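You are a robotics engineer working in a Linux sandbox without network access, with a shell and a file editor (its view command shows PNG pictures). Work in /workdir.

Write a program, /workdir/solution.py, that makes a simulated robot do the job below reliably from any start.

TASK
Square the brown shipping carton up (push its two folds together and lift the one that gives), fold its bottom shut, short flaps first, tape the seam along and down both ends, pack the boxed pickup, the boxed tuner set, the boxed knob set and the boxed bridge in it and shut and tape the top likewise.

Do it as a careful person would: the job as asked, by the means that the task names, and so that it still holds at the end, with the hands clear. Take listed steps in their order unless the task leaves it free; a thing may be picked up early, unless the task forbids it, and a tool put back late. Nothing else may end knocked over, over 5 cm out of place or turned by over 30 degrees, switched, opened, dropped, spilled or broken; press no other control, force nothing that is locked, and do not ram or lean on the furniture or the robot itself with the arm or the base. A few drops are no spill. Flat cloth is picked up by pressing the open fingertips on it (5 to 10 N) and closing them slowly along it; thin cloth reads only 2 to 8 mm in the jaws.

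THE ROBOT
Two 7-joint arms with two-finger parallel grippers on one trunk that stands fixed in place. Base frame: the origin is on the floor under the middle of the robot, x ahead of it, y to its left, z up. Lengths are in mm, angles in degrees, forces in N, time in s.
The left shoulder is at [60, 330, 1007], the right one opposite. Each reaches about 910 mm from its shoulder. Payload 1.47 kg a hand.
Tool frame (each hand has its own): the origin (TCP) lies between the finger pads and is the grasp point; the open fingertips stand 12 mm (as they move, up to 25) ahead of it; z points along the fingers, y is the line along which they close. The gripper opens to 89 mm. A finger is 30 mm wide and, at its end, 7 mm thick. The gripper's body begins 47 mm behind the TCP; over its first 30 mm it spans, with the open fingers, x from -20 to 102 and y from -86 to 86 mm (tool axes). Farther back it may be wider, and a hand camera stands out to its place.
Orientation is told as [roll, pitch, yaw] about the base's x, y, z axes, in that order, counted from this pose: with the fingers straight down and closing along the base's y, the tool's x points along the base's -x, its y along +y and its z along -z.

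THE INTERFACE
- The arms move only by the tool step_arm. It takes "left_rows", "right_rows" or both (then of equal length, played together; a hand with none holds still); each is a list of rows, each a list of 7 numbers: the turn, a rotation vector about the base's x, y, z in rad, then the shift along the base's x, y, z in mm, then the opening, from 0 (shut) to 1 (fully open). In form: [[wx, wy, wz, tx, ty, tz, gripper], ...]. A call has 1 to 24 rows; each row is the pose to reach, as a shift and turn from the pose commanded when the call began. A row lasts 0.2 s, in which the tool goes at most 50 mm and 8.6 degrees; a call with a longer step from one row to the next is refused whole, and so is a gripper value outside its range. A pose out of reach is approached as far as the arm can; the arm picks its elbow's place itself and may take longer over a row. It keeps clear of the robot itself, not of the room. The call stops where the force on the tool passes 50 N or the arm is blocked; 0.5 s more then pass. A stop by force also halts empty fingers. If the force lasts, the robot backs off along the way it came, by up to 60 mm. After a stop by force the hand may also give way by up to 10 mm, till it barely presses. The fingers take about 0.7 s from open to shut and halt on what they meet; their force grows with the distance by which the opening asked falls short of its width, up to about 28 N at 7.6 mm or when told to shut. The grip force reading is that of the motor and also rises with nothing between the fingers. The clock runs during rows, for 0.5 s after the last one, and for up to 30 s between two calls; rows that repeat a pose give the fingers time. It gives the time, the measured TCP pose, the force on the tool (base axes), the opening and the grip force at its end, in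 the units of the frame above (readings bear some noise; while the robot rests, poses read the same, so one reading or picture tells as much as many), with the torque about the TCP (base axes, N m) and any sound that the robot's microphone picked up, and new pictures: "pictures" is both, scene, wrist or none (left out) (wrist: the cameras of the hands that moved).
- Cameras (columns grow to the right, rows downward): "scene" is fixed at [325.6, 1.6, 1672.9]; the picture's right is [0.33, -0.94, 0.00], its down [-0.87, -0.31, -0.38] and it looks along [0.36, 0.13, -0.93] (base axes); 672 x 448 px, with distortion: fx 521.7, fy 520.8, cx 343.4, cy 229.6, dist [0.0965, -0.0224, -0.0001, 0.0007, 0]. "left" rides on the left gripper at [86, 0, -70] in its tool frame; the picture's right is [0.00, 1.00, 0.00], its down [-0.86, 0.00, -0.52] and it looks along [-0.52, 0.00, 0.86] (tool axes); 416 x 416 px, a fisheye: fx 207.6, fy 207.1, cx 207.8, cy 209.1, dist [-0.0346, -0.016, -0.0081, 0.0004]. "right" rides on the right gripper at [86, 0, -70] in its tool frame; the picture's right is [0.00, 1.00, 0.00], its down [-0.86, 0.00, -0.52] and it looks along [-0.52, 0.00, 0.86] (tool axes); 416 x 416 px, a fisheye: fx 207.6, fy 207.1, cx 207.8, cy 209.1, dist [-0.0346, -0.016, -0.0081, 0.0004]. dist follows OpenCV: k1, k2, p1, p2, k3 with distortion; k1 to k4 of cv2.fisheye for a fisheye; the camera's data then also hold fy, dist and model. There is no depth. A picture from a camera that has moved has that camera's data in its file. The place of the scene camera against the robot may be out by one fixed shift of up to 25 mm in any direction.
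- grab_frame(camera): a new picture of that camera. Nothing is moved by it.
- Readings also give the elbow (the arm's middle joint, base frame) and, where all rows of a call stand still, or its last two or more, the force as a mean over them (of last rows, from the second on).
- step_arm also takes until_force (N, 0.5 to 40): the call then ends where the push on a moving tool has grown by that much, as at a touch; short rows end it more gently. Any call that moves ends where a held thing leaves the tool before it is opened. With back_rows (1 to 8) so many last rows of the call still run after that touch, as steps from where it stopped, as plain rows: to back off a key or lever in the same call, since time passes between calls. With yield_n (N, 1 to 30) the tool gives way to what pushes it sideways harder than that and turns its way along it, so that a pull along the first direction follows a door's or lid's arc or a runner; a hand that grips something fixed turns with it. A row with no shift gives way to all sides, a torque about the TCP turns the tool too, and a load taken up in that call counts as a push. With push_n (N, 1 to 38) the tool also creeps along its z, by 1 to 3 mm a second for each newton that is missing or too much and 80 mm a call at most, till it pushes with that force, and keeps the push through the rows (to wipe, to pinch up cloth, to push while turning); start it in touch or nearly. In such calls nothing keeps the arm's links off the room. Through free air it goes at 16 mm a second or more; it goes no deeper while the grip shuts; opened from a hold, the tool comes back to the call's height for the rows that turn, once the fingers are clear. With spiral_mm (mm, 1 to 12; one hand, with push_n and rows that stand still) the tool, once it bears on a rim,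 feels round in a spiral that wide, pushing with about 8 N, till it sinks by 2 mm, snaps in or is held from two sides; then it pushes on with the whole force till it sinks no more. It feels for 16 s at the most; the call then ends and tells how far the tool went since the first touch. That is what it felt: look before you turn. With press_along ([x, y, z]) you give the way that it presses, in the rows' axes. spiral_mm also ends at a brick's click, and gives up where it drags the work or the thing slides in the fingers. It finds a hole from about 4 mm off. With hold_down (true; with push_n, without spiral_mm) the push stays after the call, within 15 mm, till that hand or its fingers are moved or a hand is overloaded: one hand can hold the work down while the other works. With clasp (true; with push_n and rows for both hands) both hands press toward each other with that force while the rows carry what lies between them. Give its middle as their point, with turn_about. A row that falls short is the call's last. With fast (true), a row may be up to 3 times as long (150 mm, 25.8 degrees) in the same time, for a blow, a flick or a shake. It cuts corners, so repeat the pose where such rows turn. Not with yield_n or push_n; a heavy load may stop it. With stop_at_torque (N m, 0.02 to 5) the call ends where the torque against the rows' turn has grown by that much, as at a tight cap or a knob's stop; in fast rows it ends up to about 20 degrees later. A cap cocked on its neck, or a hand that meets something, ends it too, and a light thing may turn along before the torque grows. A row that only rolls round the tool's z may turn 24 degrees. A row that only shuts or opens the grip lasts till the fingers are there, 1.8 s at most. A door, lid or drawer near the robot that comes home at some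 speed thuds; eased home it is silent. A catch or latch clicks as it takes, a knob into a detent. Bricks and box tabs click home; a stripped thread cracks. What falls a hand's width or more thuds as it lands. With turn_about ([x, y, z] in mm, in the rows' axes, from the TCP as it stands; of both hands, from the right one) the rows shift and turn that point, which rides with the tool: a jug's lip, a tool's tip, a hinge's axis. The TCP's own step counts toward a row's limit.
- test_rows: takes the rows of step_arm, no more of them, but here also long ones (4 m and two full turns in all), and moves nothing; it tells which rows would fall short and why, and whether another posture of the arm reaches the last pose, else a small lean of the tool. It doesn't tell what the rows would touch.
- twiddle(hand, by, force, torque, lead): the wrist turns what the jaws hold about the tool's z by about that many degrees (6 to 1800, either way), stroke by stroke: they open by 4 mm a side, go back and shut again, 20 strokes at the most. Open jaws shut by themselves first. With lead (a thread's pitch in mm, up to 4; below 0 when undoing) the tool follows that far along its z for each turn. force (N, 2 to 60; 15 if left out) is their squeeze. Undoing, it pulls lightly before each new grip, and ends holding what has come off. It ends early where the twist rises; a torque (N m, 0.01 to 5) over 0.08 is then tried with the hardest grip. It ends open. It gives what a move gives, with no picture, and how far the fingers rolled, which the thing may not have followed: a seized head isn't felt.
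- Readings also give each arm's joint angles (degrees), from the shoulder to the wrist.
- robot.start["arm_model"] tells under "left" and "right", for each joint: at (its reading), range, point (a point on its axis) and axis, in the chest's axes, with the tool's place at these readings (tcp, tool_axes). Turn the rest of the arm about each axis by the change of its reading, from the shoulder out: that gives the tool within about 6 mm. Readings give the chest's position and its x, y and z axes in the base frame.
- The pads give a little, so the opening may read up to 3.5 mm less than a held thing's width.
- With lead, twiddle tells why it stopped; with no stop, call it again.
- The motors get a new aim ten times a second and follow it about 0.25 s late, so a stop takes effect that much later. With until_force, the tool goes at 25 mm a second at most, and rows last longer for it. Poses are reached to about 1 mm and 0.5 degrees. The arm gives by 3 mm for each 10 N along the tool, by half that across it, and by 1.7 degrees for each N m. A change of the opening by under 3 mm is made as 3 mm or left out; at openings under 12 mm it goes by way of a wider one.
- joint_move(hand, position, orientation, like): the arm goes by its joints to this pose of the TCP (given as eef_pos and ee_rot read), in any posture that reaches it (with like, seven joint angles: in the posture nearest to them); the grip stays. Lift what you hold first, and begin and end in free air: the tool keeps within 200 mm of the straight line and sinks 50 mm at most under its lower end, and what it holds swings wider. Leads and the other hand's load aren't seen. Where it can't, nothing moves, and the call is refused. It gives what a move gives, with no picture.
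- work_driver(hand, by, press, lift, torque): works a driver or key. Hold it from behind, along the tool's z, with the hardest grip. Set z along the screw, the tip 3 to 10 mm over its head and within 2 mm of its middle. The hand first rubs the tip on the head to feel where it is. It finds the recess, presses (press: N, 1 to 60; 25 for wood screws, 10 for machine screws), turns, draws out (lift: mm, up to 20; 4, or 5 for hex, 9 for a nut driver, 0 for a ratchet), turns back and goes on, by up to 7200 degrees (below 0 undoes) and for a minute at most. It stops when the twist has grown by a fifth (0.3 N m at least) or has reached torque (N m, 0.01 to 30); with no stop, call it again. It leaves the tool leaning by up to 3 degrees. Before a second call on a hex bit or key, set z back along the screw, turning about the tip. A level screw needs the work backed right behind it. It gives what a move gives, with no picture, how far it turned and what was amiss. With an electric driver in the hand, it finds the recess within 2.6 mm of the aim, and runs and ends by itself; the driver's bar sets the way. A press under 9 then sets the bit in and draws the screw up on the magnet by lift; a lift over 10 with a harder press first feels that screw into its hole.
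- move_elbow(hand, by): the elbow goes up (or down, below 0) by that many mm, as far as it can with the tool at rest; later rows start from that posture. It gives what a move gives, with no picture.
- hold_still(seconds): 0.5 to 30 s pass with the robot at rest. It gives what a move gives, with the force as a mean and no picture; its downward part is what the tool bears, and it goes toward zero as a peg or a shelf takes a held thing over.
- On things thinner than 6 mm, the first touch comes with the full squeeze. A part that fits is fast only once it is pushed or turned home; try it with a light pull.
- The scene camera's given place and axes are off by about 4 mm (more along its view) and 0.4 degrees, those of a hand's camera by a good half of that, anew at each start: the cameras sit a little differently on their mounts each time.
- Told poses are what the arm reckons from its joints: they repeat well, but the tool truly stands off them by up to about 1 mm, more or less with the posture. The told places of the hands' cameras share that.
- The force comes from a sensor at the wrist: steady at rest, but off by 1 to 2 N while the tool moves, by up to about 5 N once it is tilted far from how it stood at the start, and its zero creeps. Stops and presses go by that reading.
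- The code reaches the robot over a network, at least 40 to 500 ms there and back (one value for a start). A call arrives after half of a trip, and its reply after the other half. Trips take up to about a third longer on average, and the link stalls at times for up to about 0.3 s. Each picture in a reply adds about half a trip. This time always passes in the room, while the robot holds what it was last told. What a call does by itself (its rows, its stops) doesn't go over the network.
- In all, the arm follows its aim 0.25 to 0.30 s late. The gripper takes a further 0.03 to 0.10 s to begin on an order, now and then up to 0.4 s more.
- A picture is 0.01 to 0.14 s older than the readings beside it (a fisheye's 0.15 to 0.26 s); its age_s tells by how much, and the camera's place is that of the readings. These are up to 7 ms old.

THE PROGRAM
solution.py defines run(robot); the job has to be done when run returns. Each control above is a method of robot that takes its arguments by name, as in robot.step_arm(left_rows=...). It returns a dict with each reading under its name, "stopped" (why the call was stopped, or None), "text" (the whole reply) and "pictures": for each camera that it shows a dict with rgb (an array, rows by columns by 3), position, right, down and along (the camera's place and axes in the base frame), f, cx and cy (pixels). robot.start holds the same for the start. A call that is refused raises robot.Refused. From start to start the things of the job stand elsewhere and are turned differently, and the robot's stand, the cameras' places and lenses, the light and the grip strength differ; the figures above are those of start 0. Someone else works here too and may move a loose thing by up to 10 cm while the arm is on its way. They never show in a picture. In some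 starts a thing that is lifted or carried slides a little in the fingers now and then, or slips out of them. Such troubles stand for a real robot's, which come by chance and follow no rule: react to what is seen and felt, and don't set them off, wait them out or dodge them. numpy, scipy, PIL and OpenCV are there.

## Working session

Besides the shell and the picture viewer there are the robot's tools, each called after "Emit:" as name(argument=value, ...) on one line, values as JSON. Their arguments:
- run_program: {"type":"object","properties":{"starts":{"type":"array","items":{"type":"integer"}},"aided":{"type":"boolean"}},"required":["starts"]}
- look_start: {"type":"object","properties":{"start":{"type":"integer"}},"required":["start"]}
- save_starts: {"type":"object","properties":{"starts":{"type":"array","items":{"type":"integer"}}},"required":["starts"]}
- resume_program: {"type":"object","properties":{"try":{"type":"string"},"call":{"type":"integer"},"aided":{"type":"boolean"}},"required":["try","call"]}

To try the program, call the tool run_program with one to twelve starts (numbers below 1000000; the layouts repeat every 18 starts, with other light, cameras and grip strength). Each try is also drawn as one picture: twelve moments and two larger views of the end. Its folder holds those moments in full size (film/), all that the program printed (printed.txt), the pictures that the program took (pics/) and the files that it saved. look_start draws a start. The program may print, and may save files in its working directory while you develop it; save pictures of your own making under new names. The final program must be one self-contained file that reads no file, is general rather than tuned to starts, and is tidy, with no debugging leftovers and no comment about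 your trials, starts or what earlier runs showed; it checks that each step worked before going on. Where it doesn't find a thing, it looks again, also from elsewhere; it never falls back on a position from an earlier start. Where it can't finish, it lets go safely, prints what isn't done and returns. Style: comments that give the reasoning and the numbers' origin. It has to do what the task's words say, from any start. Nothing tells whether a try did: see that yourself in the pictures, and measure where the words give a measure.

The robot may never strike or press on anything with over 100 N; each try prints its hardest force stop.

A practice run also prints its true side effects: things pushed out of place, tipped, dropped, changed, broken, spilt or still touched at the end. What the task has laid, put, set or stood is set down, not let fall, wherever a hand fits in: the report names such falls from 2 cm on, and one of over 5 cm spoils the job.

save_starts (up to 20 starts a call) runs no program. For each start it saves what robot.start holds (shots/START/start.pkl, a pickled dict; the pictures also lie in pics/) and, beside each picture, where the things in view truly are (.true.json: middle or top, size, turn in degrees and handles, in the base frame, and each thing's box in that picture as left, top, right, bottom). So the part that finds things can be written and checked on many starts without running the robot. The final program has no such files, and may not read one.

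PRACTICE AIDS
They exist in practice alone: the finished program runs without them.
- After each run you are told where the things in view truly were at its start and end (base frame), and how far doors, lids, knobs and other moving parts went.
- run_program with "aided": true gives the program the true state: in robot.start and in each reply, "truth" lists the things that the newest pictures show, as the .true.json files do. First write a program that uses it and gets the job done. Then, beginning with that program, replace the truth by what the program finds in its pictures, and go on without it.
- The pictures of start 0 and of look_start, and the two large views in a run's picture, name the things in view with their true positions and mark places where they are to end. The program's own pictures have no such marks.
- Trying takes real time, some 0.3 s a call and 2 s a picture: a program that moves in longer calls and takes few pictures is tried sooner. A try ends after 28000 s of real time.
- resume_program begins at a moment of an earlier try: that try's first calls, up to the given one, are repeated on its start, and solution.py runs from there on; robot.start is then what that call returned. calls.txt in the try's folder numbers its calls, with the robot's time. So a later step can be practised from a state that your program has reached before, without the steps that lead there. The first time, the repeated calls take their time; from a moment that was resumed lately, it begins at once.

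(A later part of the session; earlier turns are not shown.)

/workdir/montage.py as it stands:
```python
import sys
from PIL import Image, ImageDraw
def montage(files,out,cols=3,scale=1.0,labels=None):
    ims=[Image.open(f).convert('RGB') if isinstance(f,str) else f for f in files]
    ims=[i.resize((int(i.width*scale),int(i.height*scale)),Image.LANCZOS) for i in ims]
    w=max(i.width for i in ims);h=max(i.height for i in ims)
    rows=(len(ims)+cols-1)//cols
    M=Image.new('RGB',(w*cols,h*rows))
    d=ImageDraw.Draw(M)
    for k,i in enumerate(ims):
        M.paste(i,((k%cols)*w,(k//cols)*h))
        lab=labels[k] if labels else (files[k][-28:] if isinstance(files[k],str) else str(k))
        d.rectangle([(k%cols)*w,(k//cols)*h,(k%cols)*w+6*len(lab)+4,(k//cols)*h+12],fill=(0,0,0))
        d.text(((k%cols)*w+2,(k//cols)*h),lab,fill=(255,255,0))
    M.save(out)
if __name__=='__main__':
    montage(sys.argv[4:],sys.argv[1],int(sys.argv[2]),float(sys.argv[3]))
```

```bash
cd /workdir && cat ev.py && cat py && ls runs | tail -30
```

```text
"""dev harness for the eyes"""
import sys, glob, re, time, types, pickle, os, numpy as np, cv2
from scipy.spatial.transform import Rotation as Rot
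import views as VW
from PIL import Image
from montage import montage
S=types.ModuleType('S')
exec(compile(''.join(open(f).read() for f in ['src/p0_head.py','src/p1a_fit.py']+[f for f in ['src/p1b_find.py'] if os.path.exists(f)]),'S','exec'),S.__dict__)
CN='brown shipping carton'; D=np.diag([-1.,1,-1])
RUNS=sorted(os.path.dirname(f) for f in glob.glob('/workdir/runs/*/views.jsonl'))
_c={}
def views(run):
    if run not in _c: _c[run]=VW.views(run)
    return _c[run]
def pose(v,h):
    n=v['now']; return S.Pose(np.array(n[h+'_eef_pos']),Rot.from_euler('xyz',n[h+'_ee_rot'],degrees=True).as_matrix()@D,n[h+'_grip_width']/89)
MOUNT={}; CAST={}
def tool(v):
    """tool pose from the told camera"""
    p=VW.pic(v); a=np.radians(31.2); MR=np.array([(0,1,0),(-np.cos(a),0,-np.sin(a)),(-np.sin(a),0,np.cos(a))]).T
    R=np.column_stack([p[k] for k in ('right','down','along')])@MR.T
    return S.Pose(p['position']-R@(86,0,-70),R,v['now'][v['cam']+'_grip_width']/89)
def mount(v):
    k=v['run'],v['cam']
    if k not in MOUNT:
        v0=[x for x in views('/workdir/runs/'+v['run']) if x['cam']==v['cam'] and x['tag']=='flat'][0]; P=tool(v0)
        f,sc=S.fit([S.View(VW.pic(v0))],S.hand_strokes(),P,(9,9,9,0,0,0),step=1.5); MOUNT[k]=(P.p-f.p)@P.R
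    return MOUNT[k]
def cast(v):
    k=v['run'],v['cam']
    if k not in CAST:
        v0=[x for x in views('/workdir/runs/'+v['run']) if x['cam']==v['cam'] and x['tag']=='flat'][0]
        CAST[k]=S.mat_colour(view(v0,raw=True)) if hasattr(S,'mat_colour') else 0.
    return CAST[k]
def view(v,raw=False,hide=()):
    p=VW.pic(v); h=v['cam']; o='left' if h=='right' else 'right'; P=tool(v)
    w=S.View(p,S.hand_parts(P)+[S.hand_outline(pose(v,o))]+list(hide),P.R@mount(v),0. if raw else cast(v)); w.rgb=p['rgb']; return w
def groups(run,pat):
    """consecutive wrist views with the same tag and time -> (tag, [v], truth)"""
    G=[]; T={}
    for v in views(run):
        T={**T,**v['T']}
        if v['cam']=='scene': continue
        if G and G[-1][0]==v['tag'] and G[-1][1][0]['now']['time']==v['now']['time'] and G[-1][1][-1]['cam']!=v['cam']: G[-1][1].append(v); G[-1][2]=T
        else: G.append([v['tag'],[v],T])
    return [g for g in G if re.fullmatch(pat,g[0])]
def draw(w,*sets,scale=2,mask=False):
    im=w.rgb.copy()
    if mask: im[w.hidden]=im[w.hidden]//2+np.uint8((60,0,60))
    im=cv2.resize(im,None,fx=scale,fy=scale,interpolation=cv2.INTER_CUBIC)
    for st,col in zip(sets,((0,255,0),(0,255,255),(255,0,255))):
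        for p in ((w.pixels(st.reshape(-1,3))+.5)*scale-.5): cv2.circle(im,(int(round(p[0])),int(round(p[1]))),1,col,-1)
    return Image.fromarray(im)
def true_flat(T):
    t=T[CN+' back wall']; v=-S.unit(t['axis']); c=np.array(t['centre'])+75*np.cross(S.Z,v); return S.Place(c[0],c[1],740,S.bearing(v))
def true_gun(T):
    t=T['red tape gun']; return S.Place(*(np.array(t['centre'])+S.turn(S.Z,t['yaw'])@(-42,-17,0))[:2],769,t['yaw'])
def true_box(T,n): t=T['boxed '+n]; return S.Place(*t['centre'],t['yaw'])
def true_carton(T):
    r=T[CN]; yaw=S.wrap(r['yaw'],180); P=S.Place(0,0,0,yaw); ins=np.array(T[CN+' inside']['top']); rc=np.array(r['centre'])
    W=[np.array(T[CN+' '+n+' wall']['centre']) for n in ('left','right','back') if CN+' '+n+' wall' in T]
    c=rc+76.5*np.sign((ins-rc)@P.u)*P.u
    b=T.get(CN+' back wall')
    if b and 150<np.linalg.norm(np.array(b['centre'])-rc)<156: c=(rc+b['centre'])/2
    return S.Place(c[0],c[1],866 if rc[2]>830 else S.UPRIGHT,yaw)
def err(a,b,period=360):
    d=(a.c-b.c)@b.R; return np.array([d[0],d[1],S.wrap(a.yaw-b.yaw,period)])
def name(run): return os.path.basename(run).replace('_start','/')
def show(c):
    c=np.nan_to_num(c,nan=-2); b,wa,gr=c.transpose(2,0,1); G=b+2*gr/3; Rr=b-gr/3+wa/2; B=b-gr/3-wa/2
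    return Image.fromarray(np.uint8(np.clip(np.exp(np.dstack([Rr,G,B]))*110-10,0,255)))
def patch(w,p,z,half=(50,70),px=0.8):
    U,E=np.meshgrid(np.arange(half[0],-half[0],-px),np.arange(half[1],-half[1],-px))
    return w.colour(p.c+np.dstack([E,U,0*E+z])@p.R.T)
def true_seat(v,T):
    t=T['red tape gun']; p,R=tool(v)[:2]
    C=R.T@(np.array(t['centre'])-p); H=R.T@(np.array(t['handles'][0])-p)
    d=np.degrees(np.arctan2((C-H)[2],(C-H)[0])); Rg=S.turn(S.Y,-d); return S.Pose(C-Rg@(42,C[1],0),Rg),d
def true_flaps(T,place):
    end='bottom' if place.c[2]>830 else 'top'; F={}
    for n in ('left','right','front','back'):
        t=T.get(f'{CN} {n} {end} flap')
        if t:
            d=(np.array(t['pivot'])-place.c)@place.R
            F[('far' if d[0]>0 else 'near') if abs(d[0])>abs(d[1]) else ('left' if d[1]>0 else 'right')]=t['now']
    return {k:F.get(k,np.nan) for k in S.FLAPS}
def true_Box(T,n): return S.Box(n,S.BOXES[n][0],True,true_box(T,n))
class FakeArms:
    def __init__(s,v): s.v=v; s.now={}
    def pose(s,h): return tool(s.v) if h==s.v['cam'] else pose(s.v,h)
def eyes(v):
    e=S.Eyes(None,FakeArms(v)); e.picture=lambda h: VW.pic(v); e.mount[v['cam']]=mount(v); e.cast[v['cam']]=cast(v); return e
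#!/bin/bash
cd /workdir; PYTHONPATH=/workdir:$PYTHONPATH OMP_NUM_THREADS=1 OPENBLAS_NUM_THREADS=1 python3 "$@"
025_start13
026_start13
027_start13
028_start13
029_start13
030_start13
031_start13
032_start13
033_start13
034_start13
035_start13
036_start13
037_start13
038_start13
039_start0
039_start16
039_start4
039_start6
040_start1
040_start10
040_start12
040_start14
040_start15
040_start17
040_start2
040_start3
040_start4
040_start5
040_start7
040_start8
```

```bash
cd /workdir && cat tmp/t10.py tmp/t17.py; cat dry.py dry2.sh; ls runs/040_start2 runs/040_start2/pics | head -60
```

```text
from ev import *
np.set_printoptions(precision=0,suppress=True,linewidth=250,sign=' ')
for run in RUNS[6:]:
    tag,V,T=groups(run,'flat')[0]
    W=[view(v) for v in V]; t0=time.time()
    s=f'{name(run):7s}'
    m,sc=S.find_mat(W); coil=T.get('wound copper coil')
    s+=f' mat {(m.c[:2]+(-225,325)-(np.array(coil["centre"][:2])-(265,175))) if coil else m} {sc:.2f}'
    l,sc=S.find_leaflet(W,m); s+=f' leaf {l} {sc:.2f}'
    A=(m.c[:2]-(250,345),(l.c[0]+30,m.c[1]+325+130))
    p,a=S.find_flat(W,A); s+=f' flat {err(p,true_flat(T))} {a:.2f}'
    p,a=S.find_gun(W,A); s+=f' gun {err(p,true_gun(T))} {a:.2f}\n       '
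    for n in S.BOXES:
        F=S.find_box(W,A,n); p,c,a,b=F[0]; s+=f' {n[:4]} {err(p,true_box(T,n)) if "boxed "+n in T else p} {a:.2f}*{b:.2f}={c:.2f}>{F[1][1]:.2f}'
    print(s,'t%.1f'%(time.time()-t0))
from ev import *
np.set_printoptions(precision=1,suppress=True,linewidth=250,sign=' ')
for run in RUNS[6:]:
    for (tag,V,T),(_,V2,_) in zip(groups(run,'carton taped'),groups(run,'carton ends')):
        t=true_carton(T); W2=[view(v) for v in V2]; s=f'{name(run):7s}'
        for end in (1,-1):
            w=max(W2,key=lambda w:end*(w.at-t.c)@t.e)
            def sc(u): return np.nanmean(w.contrast(np.vstack([S.line(t.at(end*S.HALF_LONG,u+k*24,S.LID-8),t.at(end*S.HALF_LONG,u+k*24,S.LID-38),15) for k in (1,-1)]),2))
            a=np.array([sc(u) for u in range(-8,9)]); b=[sc(u) for u in (-14,14,-34,34,-38,38)]
            s+=f' | {a.max():.2f} at {a.argmax()-8} noise {np.nanmax(b):.2f}'
        print(s,end='\n' if t.c[2]<830 else '  ')
print()
E=[]
for run in RUNS[6:]:
    G=groups(run,'carton (carry|packed .*)')
    for (tag,V,T),(tag2,_,_) in zip(G,G[1:]):
        if tag!='carton carry' or 'packed' not in tag2: continue
        n=tag2[14:]; v=V[0]; P=tool(v); size=S.BOXES[n][0]; w=view(v); b=true_box(T,n)
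        sgn=np.sign(b.e@P.R[:,0]); Rn=np.diag([sgn,-sgn,-1.])
        c0=np.array([-S.BOXES[n][0][0]*0+size[0]/2-60,0,S.tip_length(size[1]/89)-15+size[2]/2])
        f,sc=S.fit([w],S.box_strokes(size,True),(P.p+P.R@c0,P.R@Rn),(12,2,10,0,16,0),S.faces(size),step=2)
        e=(f.p-b.c)@P.R; pitch=np.degrees(np.arcsin(f.R[:,0]@P.R[:,2]))
        E.append([*e,*((b.c-P.p)@P.R-c0),pitch,T['boxed '+n]['tilt'],100*sc])
        # carton with box hidden
        t=true_carton(T); Pn=S.carton_panels(t,dict.fromkeys(S.FLAPS,0)); corners=f.p+(np.array([[i,j,k] for i in(-.5,.5) for j in(-.5,.5) for k in(-.5,.5)])*size)@f.R.T
        p,s2=S.fit_place([view(v,hide=[corners])],S.borders(Pn),S.Place(t.c[0]+4,t.c[1]-3,t.c[2],t.yaw+1),12,4,Pn); E[-1]+=[*err(p,t),100*s2]
E=np.array(E); print(len(E),'mean',E.mean(0),'\nsd',E.std(0),'\nmin',E.min(0),'\nmax',E.max(0))
"""kinematic dry run of solution.py with nominal eyes"""
import sys, importlib.util, numpy as np, math, os
import ik, lay
from scipy.spatial.transform import Rotation as Rot
spec=importlib.util.spec_from_file_location('sol','solution.py'); S=importlib.util.module_from_spec(spec); spec.loader.exec_module(S)
H=('left','right'); D=np.diag([-1.,1,-1])
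def track(h,q,p,R):
    for k in range(12):
        p0,R0,P,W,J=ik.jac(h,q); e=np.r_[(p-p0)/1000,ik.rv(R@R0.T)]
        if np.abs(e).max()<2e-4: break
        dq=J.T@np.linalg.solve(J@J.T+1e-4*np.eye(6),e); dq*=min(1,.06/np.abs(dq).max()); q=np.clip(q+dq,np.maximum(ik.LO,[-9,-9,-9,.4,-9,-9,-9]),ik.HI)
    return q
class Fake:
    class Refused(Exception): pass
    def __init__(s):
        s.q={'left':np.radians([73.8,-21.9,-61.1,114.5,-19.6,77.2,-160.9]),'right':np.radians([46.2,-15.1,-8.1,115.7,-2.1,79.2,-141.1])}
        s.cmd={h:ik.fk(h,s.q[h])[:2] for h in H}; s.g={h:1 for h in H}; s.t=0; s.start=s.o(); s.worst={}; s.calls=0
    def o(s):
        o=dict(time=s.t,stopped=None,text='heard: rip snap',heard='rip snap')
        for h in H:
            p,R=s.cmd[h]
            o.update({h+'_eef_pos':p,h+'_ee_rot':Rot.from_matrix(R@D).as_euler('xyz',degrees=True),h+'_ft_force':[0,0,0],h+'_grip_width':max(22,89*s.g[h]+3*(40<89*s.g[h]<48.1)),h+'_grip_force':20,h+'_joint angles':np.degrees(s.q[h])})
        return o
    def where(s):
        f=sys._getframe(2)
        while f.f_code.co_name in ('move','both','grip','through','_restore','_send','_logged','<lambda>','rise'): f=f.f_back
        return f'{f.f_code.co_name}:{f.f_lineno}'
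    def step_arm(s,until_force=None,**kw):
        w=s.where(); s.calls+=1; c0=dict(s.cmd); n=len(next(iter(kw.values())))
        for i in range(n):
            for h in H:
                if h+'_rows' not in kw: continue
                r=kw[h+'_rows'][i]; p,R=c0[h][0]+r[3:6],Rot.from_rotvec(r[:3]).as_matrix()@c0[h][1]
                assert np.linalg.norm(p-s.cmd[h][0])<=50 and np.degrees(np.linalg.norm(ik.rv(R@s.cmd[h][1].T)))<8.6 and 0<=r[6]<=1,(w,r)
                st=S.stretch(h,S.Pose(p,R))
                if st>636: s.worst[(w,h[0],'stretch')]=max(s.worst.get((w,h[0],'stretch'),(0,)),(round(st),))
                q=track(h,s.q[h],p,R); err=np.linalg.norm(ik.fk(h,q)[0]-p); jump=np.degrees(np.abs(q-s.q[h]).max())
                Q=np.degrees(q); m=np.minimum(Q-np.degrees(ik.LO),np.degrees(ik.HI)-Q); m[3]=min(m[3],Q[3]-25)
                if m.min()<6 or err>1 or jump>36:
                    k=(w,h[0]); v=(round(m.min()),f'j{m.argmin()+1}',round(err),round(jump),Q.round().astype(int).tolist())
                    if k not in s.worst or v<s.worst[k]: s.worst[k]=v
                if os.environ.get('V','~') in w: print(w,h[0],p.round(),Q.round(),round(st),round(err))
                s.q[h]=q; s.cmd[h]=p,R; s.g[h]=r[6]
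            if i%2==0:
                P=[S.hand_outline(S.Pose(*s.cmd[h],s.g[h])) for h in H]; d=np.linalg.norm(P[0][:,None]-P[1],axis=2).min()
                if d<16: s.worst[(w,'hands')]=min(s.worst.get((w,'hands'),(99,)),(round(d),))
                b=getattr(getattr(s,'job',None),'bench',None)
                if b and w.split(':')[0] in('quarter_turn','turn_over','slide_carton','square_up','fold_short_flaps','fold','crease','look','hold_shut','set_up','slide_flat','park'):
                    for h,pts in zip(H,P):
                        G={'gun':S.Place(*b.gun.at(78,26),0).gap(pts,50,50,29),'gun2':b.gun.gap(pts,150,14,20),'table':pts[18:,2].min()-740}
                        for nm,pl in b.boxes.items(): G[nm]=pl.gap(pts,*np.array(S.BOXES[nm][0])/2)
                        for nm,g in G.items():
                            if g<12: s.worst[(w,h[0],nm)]=min(s.worst.get((w,h[0],nm),(99,)),(round(g),))
        s.t+=.5+.2*n
        return s.o()
    def joint_move(s,hand,position,orientation,like):
        p,R=np.array(position),Rot.from_euler('xyz',orientation,degrees=True).as_matrix()@D
        s.q[hand]=ik.track(hand,np.radians(like),[(p,R)],n=6); s.cmd[hand]=p,R; s.t+=2
        return s.o()
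    def grab_frame(s,camera): return dict(pictures={camera:dict(position=[0,0,0])})
def go(n):
    T=lay.layout(n)
    import json; extra=json.load(open('extra.json')).get(str(n),{}) if os.path.exists('extra.json') else {}
    T={**extra,**T}
    if 'wound copper coil' not in T or 'red tape gun' not in T or any('boxed '+k not in T for k in S.BOXES): print(n,'incomplete'); return
    class E(S.Eyes):
        def snap(s,*a,**k): s.T=T
        def carton(s,prior,*a,**k): return prior,dict(near=0,far=0,left=0,right=0)
        def gun_seat(s): return S.Pose(2*S.Z,np.eye(3))
        def held_box(s,*a): return 60
        def flat(s,*a):
            f,m=E0.flat(s); return getattr(s,'moved',f),m
    E0=S.Eyes; S.Eyes=E; S.press=lambda *a,**k:0.
    sf,sb=S.slide_flat,S.slide_box
    def slide_flat(arms,flat,goal): sf(arms,flat,goal); E.moved=goal
    def slide_box(arms,hand,a,b):
        sb(arms,hand,a,b); k=min(S.BOXES,key=lambda k:np.linalg.norm(np.array(T['boxed '+k]['centre'])-a.p)); T['boxed '+k]['centre']=np.array(T['boxed '+k]['centre'])+b.p-a.p
    S.slide_flat,S.slide_box=slide_flat,slide_box
    r=Fake(); print('#### start',n)
    if not hasattr(S,'J0'): S.J0=S.Job
    class J(S.J0):
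        def __init__(s,rb): super().__init__(rb); rb.job=s
    S.Job=J
    S.print=lambda *a:(None if a[0] in('==','  ') or a[0] in S.BOXES else print('   ',*a))
    S.run(r); S.Eyes=E0; S.slide_flat,S.slide_box=sf,sb
    print('    time',round(r.t),'calls',r.calls)
    for k,v in r.worst.items(): print('    !',*k,*v)
if __name__=='__main__':
    os.makedirs('tmp/dry',exist_ok=True)
    S.Arms._send=S._send
    for n in map(int,sys.argv[1:]): go(n)
#!/bin/bash
cd /workdir; (python3 dry.py 0 2 3 4 6 1 5 8 12 > tmp/d1.txt 2>&1 &  python3 dry.py 7 9 10 11 13 16 14 15 17 > tmp/d2.txt 2>&1; wait); cat tmp/d1.txt tmp/d2.txt | cut -c1-170 | grep -v "far wall" | grep -v "pickup'"
runs/040_start2:
calls.txt
film
film.png
moves.txt
pics
printed.txt
solution.py
views.jsonl

runs/040_start2/pics:
000_left.json
000_left.png
000_right.json
000_right.png
000_scene.json
000_scene.png
005_scene.json
005_scene.png
006_left.json
006_left.png
007_right.json
007_right.png
010_left.json
010_left.png
011_right.json
011_right.png
021_left.json
021_left.png
022_right.json
022_right.png
025_left.json
025_left.png
026_right.json
026_right.png
051_left.json
051_left.png
052_right.json
052_right.png
072_left.json
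072_left.png
073_right.json
073_right.png
087_left.json
087_left.png
088_right.json
088_right.png
091_left.json
091_left.png
092_right.json
092_right.png
095_right.json
095_right.png
097_right.json
097_right.png
100_right.json
100_right.png
105_right.json
105_right.png
129_right.json
```

```bash
cd /workdir && for r in 2 10 14; do grep -E "grasp_box|set_box" runs/040_start$r/moves.txt | sed -E 's/ q [-0-9 ]+//' | awk '{print $1,$2,$3,$6,$11,$12,$13,$14,$15}' | head -12; echo; done; grep -h -B2 -A3 "left the tool" runs/039_start6/moves.txt | sed -E 's/ q [-0-9 ]+//' | tail -22 | cut -c1-200; cat views.py | head -40; tail -3 runs/040_start2/calls.txt | cut -c1-300
```

```text
260.1 grasp_box:1067 |l 783 w72/0    
261.5 grasp_box:1069 |l 783 w52/10    
264.1 grasp_box:1075 |l 1000 w52/10    
272.1 set_box:1105 |l 973 w52/9    
278.0 set_box:1106 |l 840 w52/9    
279.4 set_box:1107 |l 836 w52/9    
282.3 set_box:1108 |l 790 w52/9stopped in row 12 (left
283.6 set_box:1114 |l 790 w55/0    
284.8 set_box:1115 |l 814 w55/0    
286.0 set_box:1117 |l 814 w26/0    
288.8 set_box:1121 |l 999 w26/0    
297.2 grasp_box:1067 |l 781 w70/0    

262.7 grasp_box:1067 |l 784 w72/0    
263.9 grasp_box:1069 |l 784 w52/8    
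265.4 grasp_box:1071 |l 784 w72/0    
273.8 grasp_box:1067 |l 784 w72/0    
275.1 grasp_box:1069 |l 784 w52/7    
276.1 grasp_box:1071 |l 784 w72/0    
285.4 grasp_box:1067 |l 784 w72/0    
286.4 grasp_box:1069 |l 784 w52/9    
289.2 grasp_box:1075 |l 1000 w52/9    
295.8 set_box:1105 |l 975 w52/10    
301.8 set_box:1106 |l 841 w52/9    
303.2 set_box:1107 |l 837 w52/9    

253.3 grasp_box:1067 |l 784 w72/0    
254.6 grasp_box:1069 |l 784 w52/8    
258.0 grasp_box:1075 |l 1000 w52/8    
261.8 set_box:1105 |l 974 w52/9    
268.6 set_box:1106 |l 841 w52/9    
270.0 set_box:1107 |l 837 w52/9    
273.0 set_box:1108 |l 791 w52/8stopped in row 12 (left
274.4 set_box:1114 |l 791 w55/0    
275.6 set_box:1115 |l 815 w55/0    
276.9 set_box:1117 |l 815 w26/0    
279.7 set_box:1121 |l 1001 w26/0    
296.2 grasp_box:1067 |r 782 w70/0    

48.0 square_up:718 |l 462 25 970 F 0.1 0.2 3.6 w62/1|r 480 -169 768 F -0.2 -0.1 -0.4 w62/0 q 19 19 -9 132 59 42 46  
--
191.0 tape:973 |r 303 -27 1042 F 0.3 0.3 -3.6 w22/24
194.3 tape:974 |r 411 -229 1143 F 0.5 0.2 -3.5 w22/24
195.6 tape:975 |l 573 12 1010 F 0.7 -0.5 -0.2 w52/0stopped in row 3 (left hand): the held thing left the tool; the commanded p
196.8 tape:975 |l 574 20 1025 F 1.0 -0.8 -0.4 w52/0
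199.6 put_back:908 |r 486 -409 981 F 0.2 0.7 -3.0 w22/23
205.2 put_back:909 |r 477 -398 775 F -0.1 0.3 -1.9 w22/24
--
265.6 grasp_box:1001 |l 730 78 783 F 0.3 -0.5 0.0 w72/0
267.3 grasp_box:1003 |l 730 77 784 F 0.4 -0.6 -0.2 w52/14
270.0 grasp_box:1009 |l 711 84 951 F 0.3 -0.6 0.0 w48/0thud stopped in row 8 (left hand): the held thing left the tool; the commanded p
271.2 fetch:1164 |l 702 88 1000 F 0.6 -0.2 -0.5 w71/0
277.2 fetch:1146 |l 731 108 1000 F 0.4 -0.8 0.2 w71/0
278.7 fetch:1146 |l 731 109 890 F 0.9 -0.3 0.1 w71/0
--
610.4 tape:973 |r 286 49 967 F 0.4 0.1 -3.5 w22/24
613.6 tape:974 |r 397 -154 1070 F 0.3 0.1 -3.3 w22/24
614.8 tape:975 |l 558 83 931 F 0.4 -0.4 -0.2 w53/0stopped in row 3 (left hand): the held thing left the tool; the commanded p
616.0 tape:975 |l 559 96 952 F 0.7 -0.5 -0.2 w53/0
619.0 put_back:908 |r 487 -408 980 F 0.3 -0.1 -2.9 w22/24
624.6 put_back:909 |r 479 -399 776 F 0.5 0.0 -2.6 w22/24
"""views(run) -> list of dicts: tag, cam, pic (camera dict), truth (by name), now"""
import json, glob, os, numpy as np, cam
def views(run):
    if not os.path.isdir(run): run=glob.glob(f'/workdir/runs/{run}*')[0]
    V=[json.loads(l) for l in open(run+'/views.jsonl')]
    P=sorted(glob.glob(run+'/pics/*.png')); P=P[len(P)-len(V):]
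    for v,p in zip(V,P):
        assert v['cam'] in p,(v['cam'],p)
        v['path']=p; v['T']={t['name']:t for t in v['truth']}; v['run']=os.path.basename(run)
    return V
def pic(v): return cam.load(v['path'])
292 547.4 s grab_frame
293 548.6 s step_arm
294 550.9 s step_arm
```

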